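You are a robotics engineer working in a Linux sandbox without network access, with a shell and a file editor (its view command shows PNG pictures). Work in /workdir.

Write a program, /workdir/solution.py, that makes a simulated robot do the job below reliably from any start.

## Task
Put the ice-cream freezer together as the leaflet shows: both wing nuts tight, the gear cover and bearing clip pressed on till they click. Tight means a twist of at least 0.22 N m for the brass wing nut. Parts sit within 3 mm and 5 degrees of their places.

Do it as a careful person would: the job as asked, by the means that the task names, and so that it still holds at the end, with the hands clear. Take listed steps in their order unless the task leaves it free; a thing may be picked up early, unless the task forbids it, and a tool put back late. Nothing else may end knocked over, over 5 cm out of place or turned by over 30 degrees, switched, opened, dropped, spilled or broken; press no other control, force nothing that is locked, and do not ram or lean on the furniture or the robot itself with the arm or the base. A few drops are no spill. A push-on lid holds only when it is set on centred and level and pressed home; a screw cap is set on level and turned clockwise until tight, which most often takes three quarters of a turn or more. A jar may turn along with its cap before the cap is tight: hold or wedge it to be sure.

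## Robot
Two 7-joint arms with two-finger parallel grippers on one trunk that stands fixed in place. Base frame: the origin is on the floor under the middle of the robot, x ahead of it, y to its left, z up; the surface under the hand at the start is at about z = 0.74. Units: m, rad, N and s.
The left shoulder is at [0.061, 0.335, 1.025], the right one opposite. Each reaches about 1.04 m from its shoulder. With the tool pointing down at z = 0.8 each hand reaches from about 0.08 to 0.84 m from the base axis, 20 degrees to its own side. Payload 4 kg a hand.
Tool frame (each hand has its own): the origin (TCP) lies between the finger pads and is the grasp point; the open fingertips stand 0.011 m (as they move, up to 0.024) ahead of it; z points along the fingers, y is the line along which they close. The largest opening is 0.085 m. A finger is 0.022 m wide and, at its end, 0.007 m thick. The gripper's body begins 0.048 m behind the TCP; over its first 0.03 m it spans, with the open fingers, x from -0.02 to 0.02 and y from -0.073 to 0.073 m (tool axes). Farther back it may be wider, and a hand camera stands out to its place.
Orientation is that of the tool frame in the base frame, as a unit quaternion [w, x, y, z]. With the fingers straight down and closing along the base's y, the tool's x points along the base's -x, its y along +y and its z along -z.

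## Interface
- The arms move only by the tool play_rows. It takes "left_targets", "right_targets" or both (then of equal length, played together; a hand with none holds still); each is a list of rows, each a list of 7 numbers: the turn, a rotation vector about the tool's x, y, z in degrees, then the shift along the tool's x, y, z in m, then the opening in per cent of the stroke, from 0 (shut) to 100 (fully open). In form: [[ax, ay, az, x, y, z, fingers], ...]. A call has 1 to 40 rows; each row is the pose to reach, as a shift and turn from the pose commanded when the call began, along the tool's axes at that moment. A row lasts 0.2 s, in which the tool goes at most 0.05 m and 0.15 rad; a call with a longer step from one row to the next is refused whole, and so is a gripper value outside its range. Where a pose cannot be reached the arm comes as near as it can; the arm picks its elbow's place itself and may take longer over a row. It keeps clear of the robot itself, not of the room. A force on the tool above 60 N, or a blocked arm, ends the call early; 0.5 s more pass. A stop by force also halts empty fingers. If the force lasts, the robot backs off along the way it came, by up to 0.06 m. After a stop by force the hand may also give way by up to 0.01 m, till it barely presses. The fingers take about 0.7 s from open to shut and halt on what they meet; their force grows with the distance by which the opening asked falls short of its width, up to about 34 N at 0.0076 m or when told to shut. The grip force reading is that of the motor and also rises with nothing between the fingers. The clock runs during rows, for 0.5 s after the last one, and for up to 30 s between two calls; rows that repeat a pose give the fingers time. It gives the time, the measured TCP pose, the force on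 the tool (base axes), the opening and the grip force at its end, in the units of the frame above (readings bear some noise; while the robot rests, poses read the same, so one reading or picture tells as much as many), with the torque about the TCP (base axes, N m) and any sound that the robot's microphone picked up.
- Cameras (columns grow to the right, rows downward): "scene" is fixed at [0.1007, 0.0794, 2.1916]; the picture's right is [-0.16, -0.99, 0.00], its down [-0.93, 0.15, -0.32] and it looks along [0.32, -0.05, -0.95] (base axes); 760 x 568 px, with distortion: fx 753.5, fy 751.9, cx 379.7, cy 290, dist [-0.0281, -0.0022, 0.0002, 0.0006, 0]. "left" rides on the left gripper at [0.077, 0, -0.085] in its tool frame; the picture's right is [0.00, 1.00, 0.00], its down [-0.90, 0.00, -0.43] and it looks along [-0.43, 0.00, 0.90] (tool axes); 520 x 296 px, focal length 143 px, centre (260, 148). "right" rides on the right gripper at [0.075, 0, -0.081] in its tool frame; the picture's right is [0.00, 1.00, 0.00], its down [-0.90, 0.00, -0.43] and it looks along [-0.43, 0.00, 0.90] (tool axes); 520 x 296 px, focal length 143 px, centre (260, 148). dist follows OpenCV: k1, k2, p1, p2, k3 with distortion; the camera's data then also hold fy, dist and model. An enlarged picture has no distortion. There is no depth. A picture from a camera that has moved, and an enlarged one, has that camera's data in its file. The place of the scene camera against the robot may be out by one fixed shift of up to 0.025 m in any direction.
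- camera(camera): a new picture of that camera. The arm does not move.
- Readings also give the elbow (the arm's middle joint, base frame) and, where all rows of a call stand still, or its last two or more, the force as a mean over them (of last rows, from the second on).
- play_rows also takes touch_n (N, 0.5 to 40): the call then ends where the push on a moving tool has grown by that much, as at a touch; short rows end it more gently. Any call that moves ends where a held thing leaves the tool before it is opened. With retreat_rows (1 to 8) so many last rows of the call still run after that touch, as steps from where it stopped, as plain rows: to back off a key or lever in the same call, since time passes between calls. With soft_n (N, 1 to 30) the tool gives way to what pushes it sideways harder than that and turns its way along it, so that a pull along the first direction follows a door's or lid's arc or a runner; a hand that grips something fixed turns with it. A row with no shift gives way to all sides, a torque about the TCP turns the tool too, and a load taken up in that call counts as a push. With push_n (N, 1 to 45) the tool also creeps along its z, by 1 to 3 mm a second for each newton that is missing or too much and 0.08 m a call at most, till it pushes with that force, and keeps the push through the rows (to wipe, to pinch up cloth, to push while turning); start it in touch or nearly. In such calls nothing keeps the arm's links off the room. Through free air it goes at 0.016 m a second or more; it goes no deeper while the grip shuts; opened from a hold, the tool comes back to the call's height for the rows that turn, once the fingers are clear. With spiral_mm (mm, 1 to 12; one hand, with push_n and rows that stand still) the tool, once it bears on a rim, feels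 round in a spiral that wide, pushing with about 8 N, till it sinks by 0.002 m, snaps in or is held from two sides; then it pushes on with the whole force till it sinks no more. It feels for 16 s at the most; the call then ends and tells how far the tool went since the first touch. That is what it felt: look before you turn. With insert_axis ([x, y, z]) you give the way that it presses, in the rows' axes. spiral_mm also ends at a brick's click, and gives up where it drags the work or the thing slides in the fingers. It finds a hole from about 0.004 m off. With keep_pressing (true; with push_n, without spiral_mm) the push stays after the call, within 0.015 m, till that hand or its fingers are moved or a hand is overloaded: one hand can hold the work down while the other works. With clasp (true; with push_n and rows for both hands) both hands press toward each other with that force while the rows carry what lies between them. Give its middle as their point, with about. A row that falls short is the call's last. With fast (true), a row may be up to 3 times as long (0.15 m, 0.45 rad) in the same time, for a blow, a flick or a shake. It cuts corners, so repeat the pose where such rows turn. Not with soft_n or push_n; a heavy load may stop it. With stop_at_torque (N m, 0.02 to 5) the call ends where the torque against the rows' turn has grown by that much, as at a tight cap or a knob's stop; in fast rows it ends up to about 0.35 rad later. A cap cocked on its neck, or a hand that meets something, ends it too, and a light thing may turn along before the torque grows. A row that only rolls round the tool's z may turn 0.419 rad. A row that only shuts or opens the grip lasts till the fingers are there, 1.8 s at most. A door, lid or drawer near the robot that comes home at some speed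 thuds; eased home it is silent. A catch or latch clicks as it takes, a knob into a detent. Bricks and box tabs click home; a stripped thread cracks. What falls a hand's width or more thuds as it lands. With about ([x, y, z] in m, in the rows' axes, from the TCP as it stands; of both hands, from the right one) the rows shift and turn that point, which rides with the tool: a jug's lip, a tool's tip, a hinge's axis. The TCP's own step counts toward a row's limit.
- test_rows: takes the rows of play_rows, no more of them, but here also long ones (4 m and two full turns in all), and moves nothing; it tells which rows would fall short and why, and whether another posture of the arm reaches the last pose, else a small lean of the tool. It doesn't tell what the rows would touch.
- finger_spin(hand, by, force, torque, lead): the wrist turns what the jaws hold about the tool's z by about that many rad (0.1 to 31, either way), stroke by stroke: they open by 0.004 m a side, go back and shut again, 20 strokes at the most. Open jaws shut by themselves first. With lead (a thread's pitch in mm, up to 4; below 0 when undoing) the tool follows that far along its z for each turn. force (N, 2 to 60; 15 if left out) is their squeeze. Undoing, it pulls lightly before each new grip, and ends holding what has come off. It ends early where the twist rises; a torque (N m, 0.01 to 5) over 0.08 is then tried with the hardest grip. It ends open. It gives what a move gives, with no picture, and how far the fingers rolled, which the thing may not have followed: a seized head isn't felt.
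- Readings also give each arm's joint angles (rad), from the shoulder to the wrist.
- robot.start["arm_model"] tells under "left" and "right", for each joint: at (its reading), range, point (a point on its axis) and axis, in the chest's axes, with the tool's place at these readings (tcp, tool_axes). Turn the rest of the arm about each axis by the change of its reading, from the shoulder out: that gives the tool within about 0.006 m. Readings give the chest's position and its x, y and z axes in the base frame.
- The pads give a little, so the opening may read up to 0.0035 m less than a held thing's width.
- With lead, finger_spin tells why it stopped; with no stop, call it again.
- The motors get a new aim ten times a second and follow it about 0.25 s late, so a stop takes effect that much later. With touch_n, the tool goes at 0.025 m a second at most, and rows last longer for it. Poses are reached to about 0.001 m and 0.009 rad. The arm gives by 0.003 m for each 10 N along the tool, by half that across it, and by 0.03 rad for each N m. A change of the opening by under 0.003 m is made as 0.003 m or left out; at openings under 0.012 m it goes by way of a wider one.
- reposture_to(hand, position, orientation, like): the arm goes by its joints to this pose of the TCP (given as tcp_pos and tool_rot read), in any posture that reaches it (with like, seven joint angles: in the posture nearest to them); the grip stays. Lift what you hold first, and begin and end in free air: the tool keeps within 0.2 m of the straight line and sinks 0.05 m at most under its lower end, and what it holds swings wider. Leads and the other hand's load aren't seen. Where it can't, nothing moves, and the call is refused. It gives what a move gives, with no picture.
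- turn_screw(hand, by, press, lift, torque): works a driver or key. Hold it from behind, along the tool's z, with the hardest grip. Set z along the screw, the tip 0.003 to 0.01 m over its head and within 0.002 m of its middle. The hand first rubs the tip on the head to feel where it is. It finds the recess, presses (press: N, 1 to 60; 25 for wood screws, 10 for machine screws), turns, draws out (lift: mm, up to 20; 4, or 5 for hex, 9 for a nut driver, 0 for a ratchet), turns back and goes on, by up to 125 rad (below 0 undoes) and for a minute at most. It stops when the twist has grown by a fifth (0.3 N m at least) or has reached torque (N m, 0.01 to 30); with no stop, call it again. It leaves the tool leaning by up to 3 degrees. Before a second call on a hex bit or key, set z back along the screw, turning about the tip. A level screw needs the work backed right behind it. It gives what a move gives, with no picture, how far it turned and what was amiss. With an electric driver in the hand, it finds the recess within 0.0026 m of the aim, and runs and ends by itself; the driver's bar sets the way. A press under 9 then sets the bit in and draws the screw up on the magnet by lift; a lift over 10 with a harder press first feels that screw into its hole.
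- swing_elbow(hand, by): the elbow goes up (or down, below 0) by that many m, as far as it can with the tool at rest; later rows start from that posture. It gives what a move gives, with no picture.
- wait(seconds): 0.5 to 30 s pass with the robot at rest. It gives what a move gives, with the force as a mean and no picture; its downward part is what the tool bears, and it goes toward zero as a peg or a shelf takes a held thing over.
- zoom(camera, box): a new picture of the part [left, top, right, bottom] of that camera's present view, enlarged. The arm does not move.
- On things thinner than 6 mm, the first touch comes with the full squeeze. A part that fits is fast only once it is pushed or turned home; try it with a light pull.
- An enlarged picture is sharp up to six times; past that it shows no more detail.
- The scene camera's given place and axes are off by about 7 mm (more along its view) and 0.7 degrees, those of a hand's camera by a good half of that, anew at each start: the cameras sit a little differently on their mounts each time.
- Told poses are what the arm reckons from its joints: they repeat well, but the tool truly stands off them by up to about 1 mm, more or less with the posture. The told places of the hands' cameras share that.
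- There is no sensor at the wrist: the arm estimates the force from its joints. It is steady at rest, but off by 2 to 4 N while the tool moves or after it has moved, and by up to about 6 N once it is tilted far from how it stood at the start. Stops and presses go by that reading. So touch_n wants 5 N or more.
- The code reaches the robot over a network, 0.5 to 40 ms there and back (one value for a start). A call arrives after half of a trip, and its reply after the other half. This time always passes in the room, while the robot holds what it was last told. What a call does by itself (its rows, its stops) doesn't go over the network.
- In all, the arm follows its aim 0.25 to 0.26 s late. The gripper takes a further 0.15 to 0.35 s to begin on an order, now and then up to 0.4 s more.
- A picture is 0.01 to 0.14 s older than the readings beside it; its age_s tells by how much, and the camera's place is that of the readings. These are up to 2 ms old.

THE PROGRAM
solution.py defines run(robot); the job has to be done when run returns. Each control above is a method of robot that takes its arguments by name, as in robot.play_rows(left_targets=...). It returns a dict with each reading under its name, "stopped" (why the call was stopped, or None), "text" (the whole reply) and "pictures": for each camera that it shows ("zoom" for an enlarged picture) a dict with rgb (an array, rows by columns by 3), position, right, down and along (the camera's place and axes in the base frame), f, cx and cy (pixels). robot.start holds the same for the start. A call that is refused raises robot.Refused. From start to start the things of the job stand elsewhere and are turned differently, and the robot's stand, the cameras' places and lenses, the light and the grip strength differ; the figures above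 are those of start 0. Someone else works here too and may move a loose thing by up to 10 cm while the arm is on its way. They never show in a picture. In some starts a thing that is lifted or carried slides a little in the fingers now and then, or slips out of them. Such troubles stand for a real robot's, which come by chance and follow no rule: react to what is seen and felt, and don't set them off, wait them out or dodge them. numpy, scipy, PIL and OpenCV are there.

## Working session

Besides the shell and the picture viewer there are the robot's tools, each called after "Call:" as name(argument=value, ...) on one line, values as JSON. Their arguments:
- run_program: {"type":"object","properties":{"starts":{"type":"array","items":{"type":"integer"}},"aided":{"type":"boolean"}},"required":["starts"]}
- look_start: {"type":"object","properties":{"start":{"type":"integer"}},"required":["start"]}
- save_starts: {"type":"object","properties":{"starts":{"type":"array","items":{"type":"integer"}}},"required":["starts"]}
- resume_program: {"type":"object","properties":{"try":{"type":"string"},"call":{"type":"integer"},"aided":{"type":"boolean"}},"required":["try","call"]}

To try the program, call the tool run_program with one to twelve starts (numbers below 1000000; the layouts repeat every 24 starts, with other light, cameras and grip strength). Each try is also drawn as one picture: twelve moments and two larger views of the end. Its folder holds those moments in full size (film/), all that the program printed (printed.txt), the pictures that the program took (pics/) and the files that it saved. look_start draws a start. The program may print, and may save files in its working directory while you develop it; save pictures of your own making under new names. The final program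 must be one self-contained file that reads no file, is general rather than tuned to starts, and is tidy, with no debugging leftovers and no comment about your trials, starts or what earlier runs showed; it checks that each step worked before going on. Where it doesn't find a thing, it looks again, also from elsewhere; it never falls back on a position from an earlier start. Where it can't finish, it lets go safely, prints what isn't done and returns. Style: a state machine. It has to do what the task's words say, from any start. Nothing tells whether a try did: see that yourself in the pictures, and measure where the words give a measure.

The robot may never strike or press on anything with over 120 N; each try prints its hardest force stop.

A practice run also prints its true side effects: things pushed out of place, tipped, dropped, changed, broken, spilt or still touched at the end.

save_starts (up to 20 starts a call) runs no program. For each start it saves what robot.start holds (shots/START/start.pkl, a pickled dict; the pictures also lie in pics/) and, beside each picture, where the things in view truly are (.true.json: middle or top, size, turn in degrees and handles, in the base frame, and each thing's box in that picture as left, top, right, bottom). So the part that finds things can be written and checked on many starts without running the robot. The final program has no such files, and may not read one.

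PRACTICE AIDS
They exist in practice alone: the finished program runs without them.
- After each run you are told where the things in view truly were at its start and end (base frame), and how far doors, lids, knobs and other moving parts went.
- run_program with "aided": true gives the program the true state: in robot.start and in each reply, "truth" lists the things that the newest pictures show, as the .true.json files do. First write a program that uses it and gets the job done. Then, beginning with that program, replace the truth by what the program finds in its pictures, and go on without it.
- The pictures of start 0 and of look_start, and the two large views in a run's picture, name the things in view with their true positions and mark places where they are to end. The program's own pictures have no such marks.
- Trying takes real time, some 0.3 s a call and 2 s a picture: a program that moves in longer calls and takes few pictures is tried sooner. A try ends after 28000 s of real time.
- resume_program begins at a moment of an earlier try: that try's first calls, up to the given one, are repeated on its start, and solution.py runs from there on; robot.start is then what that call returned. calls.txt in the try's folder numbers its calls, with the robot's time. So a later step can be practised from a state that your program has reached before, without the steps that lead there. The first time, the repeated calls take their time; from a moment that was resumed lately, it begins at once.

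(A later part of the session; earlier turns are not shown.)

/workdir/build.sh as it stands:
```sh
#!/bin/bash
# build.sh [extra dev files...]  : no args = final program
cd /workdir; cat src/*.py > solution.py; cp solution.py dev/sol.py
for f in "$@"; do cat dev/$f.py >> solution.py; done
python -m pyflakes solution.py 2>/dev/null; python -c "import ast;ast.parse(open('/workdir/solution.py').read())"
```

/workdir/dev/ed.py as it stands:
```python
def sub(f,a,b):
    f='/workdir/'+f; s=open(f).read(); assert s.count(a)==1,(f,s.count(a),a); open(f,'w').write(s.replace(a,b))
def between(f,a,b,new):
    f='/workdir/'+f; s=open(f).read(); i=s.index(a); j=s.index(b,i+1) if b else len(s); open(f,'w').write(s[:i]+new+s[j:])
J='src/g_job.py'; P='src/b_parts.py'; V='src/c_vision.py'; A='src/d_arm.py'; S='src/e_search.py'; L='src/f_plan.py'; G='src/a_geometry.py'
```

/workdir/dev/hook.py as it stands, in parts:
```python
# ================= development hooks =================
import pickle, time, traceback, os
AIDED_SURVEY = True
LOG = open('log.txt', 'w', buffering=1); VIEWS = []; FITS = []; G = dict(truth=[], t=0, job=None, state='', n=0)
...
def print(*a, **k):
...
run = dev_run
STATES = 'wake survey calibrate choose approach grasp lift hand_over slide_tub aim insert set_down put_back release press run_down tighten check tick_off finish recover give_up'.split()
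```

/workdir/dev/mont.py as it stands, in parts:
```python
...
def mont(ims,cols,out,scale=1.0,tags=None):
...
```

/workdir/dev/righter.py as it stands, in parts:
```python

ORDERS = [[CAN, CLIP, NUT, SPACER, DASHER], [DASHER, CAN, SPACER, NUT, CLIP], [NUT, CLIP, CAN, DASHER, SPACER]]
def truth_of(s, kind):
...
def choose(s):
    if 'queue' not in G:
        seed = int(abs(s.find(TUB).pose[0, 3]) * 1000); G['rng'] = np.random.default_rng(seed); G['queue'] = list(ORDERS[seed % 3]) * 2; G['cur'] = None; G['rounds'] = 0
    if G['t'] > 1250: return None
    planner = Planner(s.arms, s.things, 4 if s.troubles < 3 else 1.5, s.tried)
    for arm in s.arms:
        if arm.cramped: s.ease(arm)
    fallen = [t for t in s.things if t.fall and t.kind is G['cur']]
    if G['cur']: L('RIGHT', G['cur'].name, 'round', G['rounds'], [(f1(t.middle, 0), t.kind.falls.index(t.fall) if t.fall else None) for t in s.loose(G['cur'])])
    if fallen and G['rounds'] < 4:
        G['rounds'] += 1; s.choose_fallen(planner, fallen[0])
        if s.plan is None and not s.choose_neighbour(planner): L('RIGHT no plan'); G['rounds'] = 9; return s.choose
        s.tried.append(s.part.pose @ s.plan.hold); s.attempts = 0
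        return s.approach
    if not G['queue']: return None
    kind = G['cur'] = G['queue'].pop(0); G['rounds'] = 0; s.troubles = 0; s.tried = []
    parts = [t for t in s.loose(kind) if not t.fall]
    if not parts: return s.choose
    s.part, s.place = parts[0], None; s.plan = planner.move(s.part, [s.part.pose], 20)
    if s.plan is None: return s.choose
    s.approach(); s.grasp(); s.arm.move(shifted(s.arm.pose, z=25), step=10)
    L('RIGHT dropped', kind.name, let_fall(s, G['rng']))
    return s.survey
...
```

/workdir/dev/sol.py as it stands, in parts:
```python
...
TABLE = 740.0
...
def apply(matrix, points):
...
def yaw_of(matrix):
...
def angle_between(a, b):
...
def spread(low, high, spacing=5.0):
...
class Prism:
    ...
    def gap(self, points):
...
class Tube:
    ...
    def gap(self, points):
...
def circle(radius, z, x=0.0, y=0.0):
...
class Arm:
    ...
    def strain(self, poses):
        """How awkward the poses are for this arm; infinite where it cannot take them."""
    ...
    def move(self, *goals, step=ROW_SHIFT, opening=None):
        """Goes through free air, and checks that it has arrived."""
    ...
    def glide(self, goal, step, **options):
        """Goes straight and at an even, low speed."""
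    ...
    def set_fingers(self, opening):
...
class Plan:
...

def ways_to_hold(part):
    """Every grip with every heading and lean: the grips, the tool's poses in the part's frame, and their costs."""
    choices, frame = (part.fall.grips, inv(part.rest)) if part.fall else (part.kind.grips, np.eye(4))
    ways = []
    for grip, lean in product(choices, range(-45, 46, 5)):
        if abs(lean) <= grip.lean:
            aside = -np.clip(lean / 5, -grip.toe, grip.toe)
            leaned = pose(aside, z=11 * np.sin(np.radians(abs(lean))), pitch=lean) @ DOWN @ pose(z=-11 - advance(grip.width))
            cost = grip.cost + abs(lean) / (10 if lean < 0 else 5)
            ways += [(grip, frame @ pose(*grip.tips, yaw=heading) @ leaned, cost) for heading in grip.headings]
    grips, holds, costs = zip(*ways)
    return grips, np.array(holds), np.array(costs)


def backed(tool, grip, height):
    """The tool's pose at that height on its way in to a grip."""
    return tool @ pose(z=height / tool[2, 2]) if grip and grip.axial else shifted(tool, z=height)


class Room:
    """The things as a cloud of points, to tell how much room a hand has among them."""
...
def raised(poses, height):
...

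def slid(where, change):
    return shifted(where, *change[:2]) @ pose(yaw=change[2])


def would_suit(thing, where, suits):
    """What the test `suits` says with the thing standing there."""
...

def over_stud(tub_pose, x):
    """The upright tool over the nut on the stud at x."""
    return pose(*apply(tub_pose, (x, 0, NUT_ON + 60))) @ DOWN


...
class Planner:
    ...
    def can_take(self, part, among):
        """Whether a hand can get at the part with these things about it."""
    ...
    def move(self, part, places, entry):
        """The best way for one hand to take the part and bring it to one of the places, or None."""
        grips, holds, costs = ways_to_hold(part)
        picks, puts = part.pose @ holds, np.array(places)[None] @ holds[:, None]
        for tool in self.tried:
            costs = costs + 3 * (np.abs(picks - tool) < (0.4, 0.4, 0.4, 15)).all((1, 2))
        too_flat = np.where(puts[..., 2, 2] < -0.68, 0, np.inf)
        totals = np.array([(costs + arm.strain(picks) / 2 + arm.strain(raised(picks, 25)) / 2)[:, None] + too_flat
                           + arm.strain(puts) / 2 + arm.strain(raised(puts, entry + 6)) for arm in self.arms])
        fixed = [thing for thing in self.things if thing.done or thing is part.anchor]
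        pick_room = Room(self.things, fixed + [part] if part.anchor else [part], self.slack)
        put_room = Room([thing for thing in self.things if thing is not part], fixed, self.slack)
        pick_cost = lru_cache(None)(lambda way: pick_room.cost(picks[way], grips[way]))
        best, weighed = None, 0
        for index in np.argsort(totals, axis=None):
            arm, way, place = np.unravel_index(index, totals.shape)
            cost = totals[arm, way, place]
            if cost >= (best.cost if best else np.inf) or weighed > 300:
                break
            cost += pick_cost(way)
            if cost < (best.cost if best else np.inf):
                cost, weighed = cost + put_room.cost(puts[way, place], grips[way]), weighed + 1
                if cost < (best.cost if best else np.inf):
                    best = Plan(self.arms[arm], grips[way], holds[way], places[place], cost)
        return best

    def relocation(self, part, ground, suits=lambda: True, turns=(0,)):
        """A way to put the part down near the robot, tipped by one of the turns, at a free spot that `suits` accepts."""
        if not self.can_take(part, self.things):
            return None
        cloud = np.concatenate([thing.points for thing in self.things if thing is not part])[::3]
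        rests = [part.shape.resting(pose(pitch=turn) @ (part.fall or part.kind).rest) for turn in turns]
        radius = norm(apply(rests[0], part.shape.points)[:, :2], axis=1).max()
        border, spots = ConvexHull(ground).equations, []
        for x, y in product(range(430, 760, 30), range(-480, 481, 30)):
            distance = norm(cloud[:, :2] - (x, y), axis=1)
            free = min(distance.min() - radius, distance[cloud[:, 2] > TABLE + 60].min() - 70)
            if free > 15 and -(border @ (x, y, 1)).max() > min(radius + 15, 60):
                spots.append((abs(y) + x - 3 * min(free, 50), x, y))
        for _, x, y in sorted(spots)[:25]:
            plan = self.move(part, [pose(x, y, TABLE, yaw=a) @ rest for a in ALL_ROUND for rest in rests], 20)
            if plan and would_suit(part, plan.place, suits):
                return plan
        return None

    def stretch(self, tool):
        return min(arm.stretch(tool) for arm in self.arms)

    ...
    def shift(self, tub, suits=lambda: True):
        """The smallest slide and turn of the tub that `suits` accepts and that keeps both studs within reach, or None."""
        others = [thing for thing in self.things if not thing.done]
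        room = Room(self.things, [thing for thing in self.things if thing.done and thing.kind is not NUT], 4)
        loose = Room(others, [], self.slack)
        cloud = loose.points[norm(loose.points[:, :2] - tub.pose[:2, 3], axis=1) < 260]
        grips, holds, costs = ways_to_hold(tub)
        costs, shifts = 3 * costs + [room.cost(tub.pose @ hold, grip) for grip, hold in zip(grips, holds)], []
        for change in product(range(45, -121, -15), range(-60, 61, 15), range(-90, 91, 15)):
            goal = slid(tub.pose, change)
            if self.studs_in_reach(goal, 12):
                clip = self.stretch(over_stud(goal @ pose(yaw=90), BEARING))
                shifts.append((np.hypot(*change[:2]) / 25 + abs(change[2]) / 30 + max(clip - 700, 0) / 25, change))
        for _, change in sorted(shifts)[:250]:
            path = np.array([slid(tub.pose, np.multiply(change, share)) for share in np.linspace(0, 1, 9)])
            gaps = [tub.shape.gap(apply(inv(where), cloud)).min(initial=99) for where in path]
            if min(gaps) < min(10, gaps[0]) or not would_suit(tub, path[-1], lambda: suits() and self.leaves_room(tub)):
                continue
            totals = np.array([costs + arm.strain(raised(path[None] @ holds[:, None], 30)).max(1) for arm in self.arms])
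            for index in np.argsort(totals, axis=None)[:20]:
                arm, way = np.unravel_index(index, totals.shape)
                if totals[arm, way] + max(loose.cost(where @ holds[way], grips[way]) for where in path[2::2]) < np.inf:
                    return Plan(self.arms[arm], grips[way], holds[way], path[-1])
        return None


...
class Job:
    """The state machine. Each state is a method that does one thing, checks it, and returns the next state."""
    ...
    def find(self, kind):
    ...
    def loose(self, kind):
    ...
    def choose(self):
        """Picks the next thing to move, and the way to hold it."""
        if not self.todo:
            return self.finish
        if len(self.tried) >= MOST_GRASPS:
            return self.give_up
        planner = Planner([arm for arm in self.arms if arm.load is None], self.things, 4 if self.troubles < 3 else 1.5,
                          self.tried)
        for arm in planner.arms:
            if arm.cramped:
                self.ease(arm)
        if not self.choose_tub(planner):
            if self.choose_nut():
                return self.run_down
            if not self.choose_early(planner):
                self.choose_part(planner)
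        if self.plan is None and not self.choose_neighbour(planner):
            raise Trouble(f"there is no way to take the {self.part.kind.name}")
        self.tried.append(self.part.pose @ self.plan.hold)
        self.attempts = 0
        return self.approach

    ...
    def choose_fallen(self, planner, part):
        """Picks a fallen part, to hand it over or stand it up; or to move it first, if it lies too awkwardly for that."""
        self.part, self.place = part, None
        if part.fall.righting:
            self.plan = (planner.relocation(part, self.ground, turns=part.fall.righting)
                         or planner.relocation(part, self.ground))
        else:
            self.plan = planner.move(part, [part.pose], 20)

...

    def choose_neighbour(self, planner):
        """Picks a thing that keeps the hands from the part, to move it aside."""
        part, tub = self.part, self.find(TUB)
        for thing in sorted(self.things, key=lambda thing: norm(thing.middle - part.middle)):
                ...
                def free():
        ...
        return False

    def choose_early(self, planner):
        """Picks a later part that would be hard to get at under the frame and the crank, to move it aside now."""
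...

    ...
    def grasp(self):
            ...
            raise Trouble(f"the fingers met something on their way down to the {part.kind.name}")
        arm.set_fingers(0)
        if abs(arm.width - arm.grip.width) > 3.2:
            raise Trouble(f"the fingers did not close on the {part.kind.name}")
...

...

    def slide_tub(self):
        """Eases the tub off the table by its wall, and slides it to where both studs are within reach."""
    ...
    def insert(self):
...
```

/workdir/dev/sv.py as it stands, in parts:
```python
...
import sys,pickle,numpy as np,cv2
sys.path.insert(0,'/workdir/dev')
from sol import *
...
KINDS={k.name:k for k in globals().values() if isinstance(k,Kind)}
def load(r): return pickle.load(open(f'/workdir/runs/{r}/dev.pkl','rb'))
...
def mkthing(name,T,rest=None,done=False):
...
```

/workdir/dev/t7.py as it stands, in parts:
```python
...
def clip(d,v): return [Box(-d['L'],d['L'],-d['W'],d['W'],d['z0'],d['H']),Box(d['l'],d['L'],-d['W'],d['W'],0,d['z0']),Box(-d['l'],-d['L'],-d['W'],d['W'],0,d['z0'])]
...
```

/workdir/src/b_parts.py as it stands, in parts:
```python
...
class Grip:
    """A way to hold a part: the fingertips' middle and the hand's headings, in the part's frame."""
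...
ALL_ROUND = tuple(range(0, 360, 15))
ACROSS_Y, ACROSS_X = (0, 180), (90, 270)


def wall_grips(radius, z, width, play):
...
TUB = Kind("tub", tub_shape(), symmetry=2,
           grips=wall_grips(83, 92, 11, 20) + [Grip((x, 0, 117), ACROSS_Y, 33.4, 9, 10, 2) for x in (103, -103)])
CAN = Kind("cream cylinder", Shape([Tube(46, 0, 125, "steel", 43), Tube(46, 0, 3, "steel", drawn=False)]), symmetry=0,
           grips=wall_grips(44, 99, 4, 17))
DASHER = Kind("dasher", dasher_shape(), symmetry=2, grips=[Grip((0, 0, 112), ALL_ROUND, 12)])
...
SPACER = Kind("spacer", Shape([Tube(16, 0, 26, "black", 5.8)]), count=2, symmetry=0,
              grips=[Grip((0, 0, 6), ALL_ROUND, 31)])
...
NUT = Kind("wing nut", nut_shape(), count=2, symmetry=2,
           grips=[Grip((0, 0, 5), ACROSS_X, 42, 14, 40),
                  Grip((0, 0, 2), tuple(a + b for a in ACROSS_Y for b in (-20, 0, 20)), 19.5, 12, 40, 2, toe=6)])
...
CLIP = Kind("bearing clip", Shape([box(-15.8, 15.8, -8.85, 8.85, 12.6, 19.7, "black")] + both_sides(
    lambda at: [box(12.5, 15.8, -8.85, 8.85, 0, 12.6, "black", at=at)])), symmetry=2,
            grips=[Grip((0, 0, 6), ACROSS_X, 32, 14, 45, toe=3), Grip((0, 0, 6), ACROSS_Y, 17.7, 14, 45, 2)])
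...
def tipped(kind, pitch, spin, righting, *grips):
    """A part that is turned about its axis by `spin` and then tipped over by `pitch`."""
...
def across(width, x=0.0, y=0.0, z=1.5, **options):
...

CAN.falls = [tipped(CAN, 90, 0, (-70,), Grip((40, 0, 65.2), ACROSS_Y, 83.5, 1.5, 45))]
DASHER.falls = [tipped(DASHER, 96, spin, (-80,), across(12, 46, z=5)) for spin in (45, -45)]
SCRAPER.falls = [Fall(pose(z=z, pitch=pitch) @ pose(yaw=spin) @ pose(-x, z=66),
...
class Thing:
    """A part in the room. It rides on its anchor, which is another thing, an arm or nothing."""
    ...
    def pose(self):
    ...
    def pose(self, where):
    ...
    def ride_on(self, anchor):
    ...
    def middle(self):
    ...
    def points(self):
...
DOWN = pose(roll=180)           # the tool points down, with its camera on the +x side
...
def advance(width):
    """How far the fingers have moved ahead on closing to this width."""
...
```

View /workdir/pics/m.png

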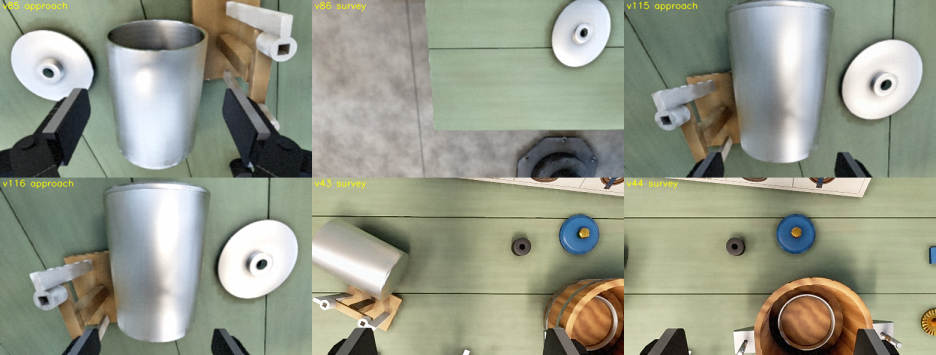

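```bash
cd /workdir; cat dev/snaptest.py; cat > /tmp/e.py <<'E'
import sys; sys.path.insert(0,'/workdir/dev')
from ed import *
sub(P,"CAN.falls = [tipped(CAN, 90, 0, (-70,), Grip((40, 0, 65.2), ACROSS_Y, 83.5, 1.5, 45))]",
"CAN.falls = [tipped(CAN, 90, 0, (-80,), *(across(7, 49, y, 25, axial=True) for y in (42, -42)))]")
sub(P,"DASHER.falls = [tipped(DASHER, 96, spin, (-80,), across(12, 46, z=5)) for spin in (45, -45)]",
"DASHER.falls = [tipped(DASHER, pitch, spin, (-80,), across(12, 46, z=5)) for pitch, spin in ((96, 45), (96, -45), (99, 0))]")
sub(P,"ACROSS_Y, ACROSS_X = (0, 180), (90, 270)\n","ACROSS_Y, ACROSS_X = (0, 180), (90, 270)\nSHUT = Grip((0, 0, 3), ALL_ROUND, 0, 0, 45)     # the fingers as they push something over the table\n")
between(L,"def ways_to_hold(","def backed(",'''def ways_of(choices, frame=np.eye(4)):
    """Every grip with every heading and lean: the grips, the tool's poses, and their costs."""
    ways = []
    for grip, lean in product(choices, range(-45, 46, 5)):
        if abs(lean) <= grip.lean:
            aside = -np.clip(lean / 5, -grip.toe, grip.toe)
            leaned = pose(aside, z=11 * np.sin(np.radians(abs(lean))), pitch=lean) @ DOWN @ pose(z=-11 - advance(grip.width))
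            cost = grip.cost + abs(lean) / (10 if lean < 0 else 5)
            ways += [(grip, frame @ pose(*grip.tips, yaw=heading) @ leaned, cost) for heading in grip.headings]
    grips, holds, costs = zip(*ways)
    return grips, np.array(holds), np.array(costs)


def ways_to_hold(part):
    return ways_of(part.fall.grips, inv(part.rest)) if part.fall else ways_of(part.kind.grips)


''')
sub(L,'''def over_stud(''','''def depth_within(ground, x, y):
    return -(ConvexHull(ground).equations @ (x, y, 1)).max()


def over_stud(''')
sub(L,"        border, spots = ConvexHull(ground).equations, []\n","        spots = []\n")
sub(L,"-(border @ (x, y, 1)).max() > min(radius + 15, 60)","depth_within(ground, x, y) > min(radius + 15, 60)")
sub(L,'''    def stretch(self, tool):''','''    def push(self, part, ground):
        """A way to push the part over the table with shut fingers, to where a hand can get at it."""
        before = Room(self.things, [part], self.slack)
        after = Room([thing for thing in self.things if thing is not part], [], self.slack)
        cloud = after.points[norm(after.points - part.middle, axis=1) < 200 + part.shape.size][::2]
        _, holds, costs = ways_of([SHUT])
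        for length, heading in product((60, 110, 170), sorted(ALL_ROUND, key=lambda heading: abs(heading - 180))):
            line = pose(*part.middle[:2], TABLE, yaw=heading)
            slides = [pose(*distance * line[:3, 0]) for distance in spread(15, length, 15)]
            if (depth_within(ground, *apply(line, (length, 0, 0))[:2]) < 40
                    or any(part.shape.gap(apply(inv(slide @ part.pose), cloud)).min(initial=9) < 2 for slide in slides)
                    or not would_suit(part, slides[-1] @ part.pose, lambda: self.can_take(part, self.things))):
                continue
            ahead, aside, _ = apply(inv(line), part.points).T
            for behind in ahead[np.abs(aside) < 15].min() - (18, 32):
                starts = line @ pose(behind) @ holds
                totals = np.array([costs + arm.strain(raised(starts, 25)) + arm.strain(slides[-1] @ starts)
                                   for arm in self.arms])
                for arm, way in cheapest(totals, 60):
                    if (before.cost(starts[way], SHUT) < np.inf
                            and all(after.cost(slide @ starts[way], SHUT) < np.inf for slide in slides)):
                        return Plan(self.arms[arm], SHUT, inv(part.pose) @ starts[way], slides[-1] @ part.pose)
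        return None

    def stretch(self, tool):''')
sub(L,'''def slid(''','''def cheapest(costs, count=None):
    """The indices of the finite costs, from the least upward."""
    order = np.argsort(costs, axis=None)[:np.isfinite(costs).sum()]
    return zip(*np.unravel_index(order[:count], costs.shape))


def slid(''')
sub(L,'''        for index in np.argsort(totals, axis=None):
            arm, way, place = np.unravel_index(index, totals.shape)
''','''        for arm, way, place in cheapest(totals):
''')
sub(L,'''            for index in np.argsort(totals, axis=None)[:20]:
                arm, way = np.unravel_index(index, totals.shape)
                if totals[arm, way] + max(loose.cost(where @ holds[way], grips[way]) for where in path[2::2]) < np.inf:
''','''            for arm, way in cheapest(totals, 20):
                if all(loose.cost(where @ holds[way], grips[way]) < np.inf for where in path[2::2]):
''')
sub(J,'''        if self.plan is None and not self.choose_neighbour(planner):
''','''        if self.plan is None and not self.choose_neighbour(planner) and not self.choose_push(planner):
''')
sub(J,'''    def choose_early(''','''    def choose_push(self, planner):
        self.plan, self.place = None if self.part.anchor else planner.push(self.part, self.ground), None
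        return self.plan is not None

    def choose_early(''')
sub(J,'''        arm.set_fingers(0)
        if abs(''','''        if arm.grip is SHUT:
            return self.push
        arm.set_fingers(0)
        if abs(''')
sub(J,'''    def slide_tub(self):''','''    def push(self):
        """Pushes the part along with the shut fingers, and then looks for it anew."""
        self.arm.glide(self.plan.place @ self.plan.hold, 4, touch_n=15)
        self.arm.grip = None
        return self.survey

    def slide_tub(self):''')
sub('dev/hook.py',"hand_over slide_tub","hand_over push slide_tub")
sub('dev/righter.py',"not s.choose_neighbour(planner):","not s.choose_neighbour(planner) and not s.choose_push(planner):")
E
python3 /tmp/e.py; ./build.sh
cat > dev/falltest.py <<'E'
import sys,os,time; sys.path.insert(0,'/workdir/dev')
from sv import *
class R: Refused=Exception; start=pickle.load(open('/workdir/shots/0/start.pkl','rb'))
eul=lambda T: np.round(Rotation.from_matrix((T@DOWN)[:3,:3]).as_euler('ZYX',degrees=True)).astype(int)
def chain(job,part):
    o=''
    for _ in range(5):
        t0=time.time(); planner=Planner(job.arms,job.things,4); ct=planner.can_take(part,job.things); job.choose_fallen(planner,part)
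        if job.plan is None and not job.choose_neighbour(planner) and not job.choose_push(planner): return o+f' NONE(can_take {ct}) {time.time()-t0:.0f}s'
        P,p=job.plan,job.part; tilt=angle_between(P.place[:3,2],np.array([0,0,1.]))
        o+=f"\n      {'PUSH' if P.grip is SHUT else ''} {p.kind.name} {P.arm.side[0]} {eul(p.pose@P.hold)}->{eul(P.place@P.hold)} tilt {tilt:.0f} to {np.round(apply(P.place,p.shape.middle)[:2])} {time.time()-t0:.0f}s"
        if abs(tilt-angle_between(p.pose[:3,2],np.array([0,0,1.])))>5: return o+' OK'
        p.pose=P.place
    return o+' LOOP'
if __name__=='__main__':
  for r,call,kind in eval(sys.argv[1]):
    D=load(f'025_start{r}'); S=[s for s in D['snaps'] if s['call']>=call][0]; job=Job(R)
    for n,T,rest,done,a in S['things']:
        t=Thing(KINDS[n],T,fall=next((f for f in KINDS[n].falls if np.allclose(f.rest,rest)),None)); t.done=done; job.things.append(t)
    for t,x in zip(job.things,S['things']):
        if x[4] is not None: t.ride_on(job.things[x[4]])
    job.ground=[p[:2] for t in job.things for p in t.points if p[2]<TABLE+2]
    part=[t for t in job.things if t.kind is kind and t.fall][0]
    print(r,kind.name,np.round(part.middle),'yaw',round(yaw_of(part.pose@inv(part.rest))),chain(job,part),flush=True)
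E
python3 dev/falltest.py "[(201,88,DASHER),(202,88,DASHER),(202,205,NUT),(202,410,CLIP),(203,570,DASHER)]" > /tmp/o1 2>&1 & python3 dev/falltest.py "[(200,189,CAN),(203,88,CAN),(204,88,CAN),(204,219,NUT),(205,89,DASHER)]" > /tmp/o2 2>&1; wait; cat /tmp/o1 /tmp/o2
```

```text
"""snaptest.py RUN CALL... : runs choose offline on a saved state"""
import sys,os,pickle,time; os.chdir('/tmp'); sys.path.insert(0,'/workdir/dev')
from surv import *
class R: Refused=Exception
def job_at(run,call):
    D=load(run); S=[s for s in D['snaps'] if s['call']<=call][-1]
    R.start=pickle.load(open('/workdir/shots/0/start.pkl','rb')); job=Job(R)
    for n,T,rest,done,a in S['things']: job.things.append(mkthing(n,T,rest,done))
    for t,(n,T,rest,done,a) in zip(job.things,S['things']):
        if a is not None: t.ride_on(job.things[a])
    job.todo=[(STEPS[a],STEPS[a].places[b]) for a,b in S['todo']]
    job.ground=[p[:2] for n,T,rest,done,a in D['snaps'][0]['things'] for p in mkthing(n,T).points if p[2]<TABLE+2]
    return job
def show(job):
    t0=time.time()
    try: job.choose()
    except Trouble as e: print('TROUBLE',e,f'{time.time()-t0:.0f}s'); return False
    p=job.part; e=lambda T: np.round(np.r_[T[:3,3],Rotation.from_matrix(T[:3,:3]).as_euler('ZYX',degrees=True)])
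    print(p.kind.name,'aside'*(job.place is None),job.plan.arm.side,e(p.pose),'->',e(job.plan.place),'tool',e(p.pose@job.plan.hold@DOWN),'->',e(job.plan.place@job.plan.hold@DOWN),f'{time.time()-t0:.0f}s')
    return True
if __name__=='__main__':
  for run,call in zip(sys.argv[1::2],sys.argv[2::2]):
    job=job_at(run,int(call))
    for _ in range(3):
        if not show(job) or job.place is not None: break
        job.part.pose=job.plan.place
201 dasher [796.  71. 765.] yaw -45  NONE(can_take False) 0s
202 dasher [441. 269. 766.] yaw 140 
      PUSH dasher l [0 0 0]->[0 0 0] tilt 96 to [456. 211.] 0s
       dasher r [-40  -5   0]->[60 -5  0] tilt 96 to [489. 299.] 0s
       dasher l [ 60 -35   0]->[ 0 45  0] tilt 16 to [477. 300.] 0s OK
202 wing nut [ 853. -213.  748.] yaw 110 
      PUSH wing nut r [  0 -25   0]->[  0 -25   0] tilt 121 to [ 747. -241.] 0s
       wing nut r [110   0   0]->[-45   0   0] tilt 121 to [ 491. -181.] 1s
       wing nut r [135 -40   0]->[-45  45   0] tilt 36 to [ 488. -178.] 0s OK
202 bearing clip [728.  36. 749.] yaw -30  NONE(can_take False) 31s
203 dasher [647. 242. 765.] yaw -38 
       tub l [-42   0   0]->[-27   0   0] tilt 0 to [596.  70.] 3s
       dasher l [-38   0   0]->[0 0 0] tilt 96 to [551. 330.] 0s
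       dasher l [0 0 0]->[0 0 0] tilt 96 to [551. 330.] 0s
       dasher l [0 0 0]->[0 0 0] tilt 96 to [551. 330.] 0s
       dasher l [0 0 0]->[0 0 0] tilt 96 to [551. 330.] 0s LOOP
200 cream cylinder [672. 282. 786.] yaw 75 
       cream cylinder l [-105  -45    0]->[-30  35   0] tilt 10 to [520. 150.] 0s OK
203 cream cylinder [758. 497. 786.] yaw 63  NONE(can_take False) 2s
204 cream cylinder [803. 183. 786.] yaw 92 
       cream cylinder l [-88 -45   0]->[-105   35    0] tilt 10 to [520. -60.] 0s OK
204 wing nut [ 837. -192.  750.] yaw 105  NONE(can_take False) 0s
205 dasher [887. 222. 766.] yaw -76  NONE(can_take False) 0s
```

```bash
cd /workdir; cat > dev/topview.py <<'E'
import sys; sys.path.insert(0,'/workdir/dev')
from sv import *
ims=[];tags=[]
for r,call in eval(sys.argv[1]):
    D=load(r if isinstance(r,str) else f'025_start{r}'); S=[s for s in D['snaps'] if s['call']>=call][0]; im=np.full((330,620,3),255,np.uint8)
    for n,T,rest,done,a in S['things']:
        t=mkthing(n,T,rest)
        for p in t.points: cv2.circle(im,(int(310-p[1]/2),int((1020-p[0])/2)),0,(255,0,0) if t.fall else (0,0,200) if p[2]>800 else (0,150,0),-1)
    ims.append(im); tags.append(f'{r} {call}')
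mont(ims,2,'/workdir/pics/m.png',1,tags)
E
python3 dev/topview.py "[(201,88),(202,410),(203,570),(203,88),(204,219),(205,89)]"
```

```text
(no output)
```

View /workdir/pics/m.png

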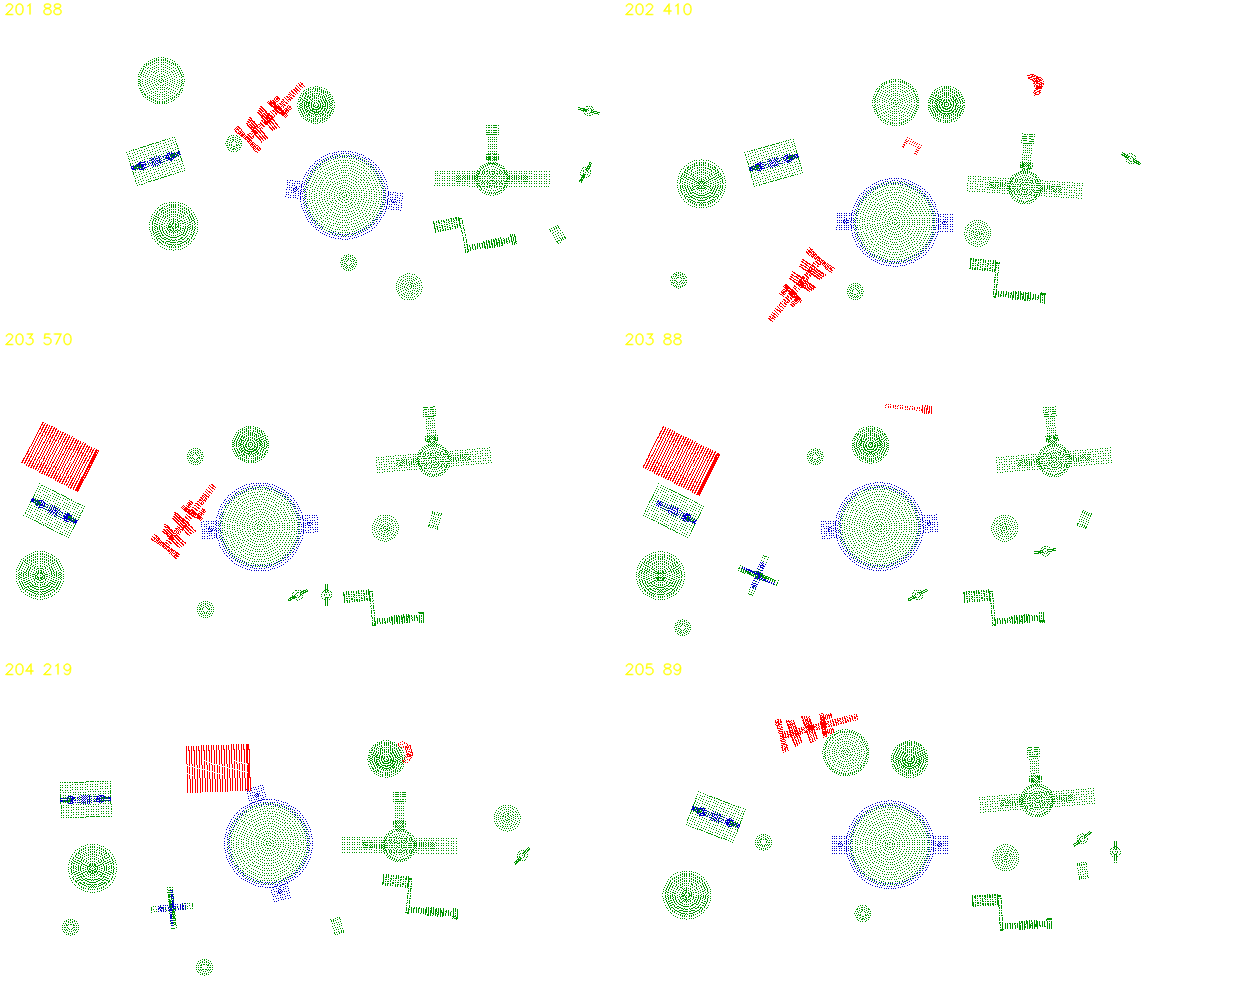

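```bash
cd /workdir; cat > /tmp/e.py <<'E'
import sys; sys.path.insert(0,'/workdir/dev')
from ed import *
between(L,"    def push(self","            ahead, aside, _",'''    def push(self, part, ground):
        """A way to push the part over the table with shut fingers, to where a hand can get at it. Low parts may go along."""
        tall = [thing for thing in self.things if thing is not part and thing.points[:, 2].max() > TABLE + 45]
        before, after = Room(self.things, [part], self.slack), Room(tall, [], self.slack)
        cloud = after.points[norm(after.points - part.middle, axis=1) < 200 + part.shape.size][::2]
        _, holds, costs = ways_of([SHUT])
        for among, length, heading in product((self.things, tall), (60, 110, 170), sorted(FACING, key=lambda a: abs(a - 180))):
            line = pose(*part.middle[:2], TABLE, yaw=heading)
            slides = [pose(*distance * line[:3, 0]) for distance in spread(15, length, 15)]
            if (depth_within(ground, *apply(line, (length + 70, 0, 0))[:2]) < 0
                    or any(part.shape.gap(apply(inv(slide @ part.pose), cloud)).min(initial=9) < 1 for slide in slides)
                    or not would_suit(part, slides[-1] @ part.pose, lambda: self.can_take(part, among))):
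                continue
''')
sub(L,"sorted(FACING, key","sorted(ALL_ROUND, key")
sub(L,"suits=lambda: True, turns=(0,)):","suits=lambda: True, turns=(0,), yaws=ALL_ROUND):")
sub(L,"for a in ALL_ROUND for rest in rests]","for a in yaws for rest in rests]")
sub(J,"or planner.relocation(part, self.ground))","or planner.relocation(part, self.ground, yaws=range(105, 256, 15)))")
between(J,"    def choose_neighbour(","    def choose_early(",'''    def choose_room(self, planner):
        """Makes room for the hands: moves aside what keeps them from the part, or pushes the part itself into the open."""
        part, tub, roomy = self.part, self.find(TUB), replace(planner, slack=planner.slack + 6)
        neighbours = sorted((thing for thing in self.things if thing is not part and thing.kind.grips and not thing.anchor),
                            key=lambda thing: thing.shape.gap(apply(inv(thing.pose), part.points)).min())

        def free():
            return roomy.can_take(part, self.things)

        def moves():
            for thing in neighbours:
                if planner.can_take(part, [t for t in self.things if t is not thing and not (t.done and thing is tub)]):
                    yield thing, planner.shift(tub, free) if thing is tub else planner.relocation(thing, self.ground, free)
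            if not part.anchor:
                yield part, planner.push(part, self.ground)
            for thing in neighbours[:2]:
                if thing is not tub and norm(thing.middle - part.middle) < thing.shape.size + part.shape.size + 20:
                    yield thing, planner.relocation(thing, self.ground)

        self.part, self.plan = next((move for move in moves() if move[1]), (part, None))
        self.place = None
        return self.plan is not None

''')
sub(J,"not self.choose_neighbour(planner) and not self.choose_push(planner):","not self.choose_room(planner):")
sub('dev/righter.py',"not s.choose_neighbour(planner) and not s.choose_push(planner):","not s.choose_room(planner):")
sub('dev/falltest.py',"not job.choose_neighbour(planner) and not job.choose_push(planner):","not job.choose_room(planner):")
sub('dev/falltest.py',"range(5)","range(7)")
sub('dev/falltest.py',"if abs(tilt-","if p is part and abs(tilt-")
E
python3 /tmp/e.py; ./build.sh
python3 dev/falltest.py "[(201,88,DASHER),(202,410,CLIP),(203,570,DASHER)]" > /tmp/o1 2>&1 & python3 dev/falltest.py "[(203,88,CAN),(204,219,NUT),(205,89,DASHER),(202,88,DASHER)]" > /tmp/o2 2>&1; wait; cat /tmp/o1 /tmp/o2
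```

```text
201 dasher [796.  71. 765.] yaw -45 
      PUSH dasher l [-45 -30   0]->[-45 -30   0] tilt 96 to [689. 100.] 1s
       tub r [38  0  0]->[38  0  0] tilt 0 to [615. -69.] 5s
       spacer l [15  0  0]->[0 0 0] tilt 0 to [520.  90.] 1s
       dasher l [-45  -5   0]->[120  -5   0] tilt 96 to [729. 121.] 0s
       dasher l [-60 -35   0]->[60 45  0] tilt 16 to [604. 139.] 0s OK
202 bearing clip [728.  36. 749.] yaw -30 
       cream cylinder l [  0 -20   0]->[-45 -20   0] tilt 0 to [ 520. -210.] 44s
      PUSH bearing clip r [ 75 -30   0]->[ 75 -30   0] tilt 90 to [698. -16.] 18s
       bearing clip r [ 60 -25   0]->[-15 -25   0] tilt 90 to [730. -90.] 1s
       bearing clip r [ 75 -35   0]->[-90  35   0] tilt 20 to [730. -30.] 0s OK
203 dasher [647. 242. 765.] yaw -38 
       tub l [-42   0   0]->[-27   0   0] tilt 0 to [596.  70.] 3s
       dasher l [-38   0   0]->[-105    0    0] tilt 96 to [550. 329.] 1s
       dasher l [75  0  0]->[0 0 0] tilt 96 to [549. 330.] 1s
       dasher r [  0 -35   0]->[180  45   0] tilt 16 to [533. 300.] 0s OK
203 cream cylinder [758. 497. 786.] yaw 63  NONE(can_take False) 3s
204 wing nut [ 837. -192.  750.] yaw 105 
      PUSH wing nut r [ 30 -25   0]->[ 30 -25   0] tilt 90 to [ 730. -221.] 0s
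       wing nut r [-75   0   0]->[45  0  0] tilt 90 to [460. 150.] 1s
       wing nut l [ 45 -25   0]->[-75  45   0] tilt 20 to [460. 152.] 0s OK
205 dasher [887. 222. 766.] yaw -76 
       cream cylinder l [-31 -20   0]->[ 15 -20   0] tilt 0 to [580. 270.] 1s NONE(can_take False) 1s
202 dasher [441. 269. 766.] yaw 140 
      PUSH dasher l [0 0 0]->[0 0 0] tilt 96 to [441. 209.] 0s
       dasher r [-40  -5   0]->[60 -5  0] tilt 96 to [489. 299.] 1s
       dasher l [ 60 -35   0]->[ 0 45  0] tilt 16 to [477. 300.] 0s OK
```

```bash
cd /workdir; cat > /tmp/e.py <<'E'
import sys; sys.path.insert(0,'/workdir/dev')
from ed import *
sub('dev/righter.py',"ORDERS = [[CAN, CLIP, NUT, SPACER, DASHER], [DASHER, CAN, SPACER, NUT, CLIP], [NUT, CLIP, CAN, DASHER, SPACER]]","ORDERS = [[CAN, DASHER, NUT, CLIP], [DASHER, CAN, CLIP, NUT], [CAN, DASHER, CLIP, NUT]]")
sub('dev/righter.py',"G['t'] > 1250","G['t'] > 850")
sub('dev/righter.py',"G['rounds'] < 4","G['rounds'] < 6")
sub('dev/hook.py',"import pickle, time, traceback, os\n","import pickle, time, traceback, os, warnings\nwarnings.filterwarnings('ignore', 'Gimbal')\n")
E
python3 /tmp/e.py; ./build.sh hook dropper righter
```

```text
(no output)
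```

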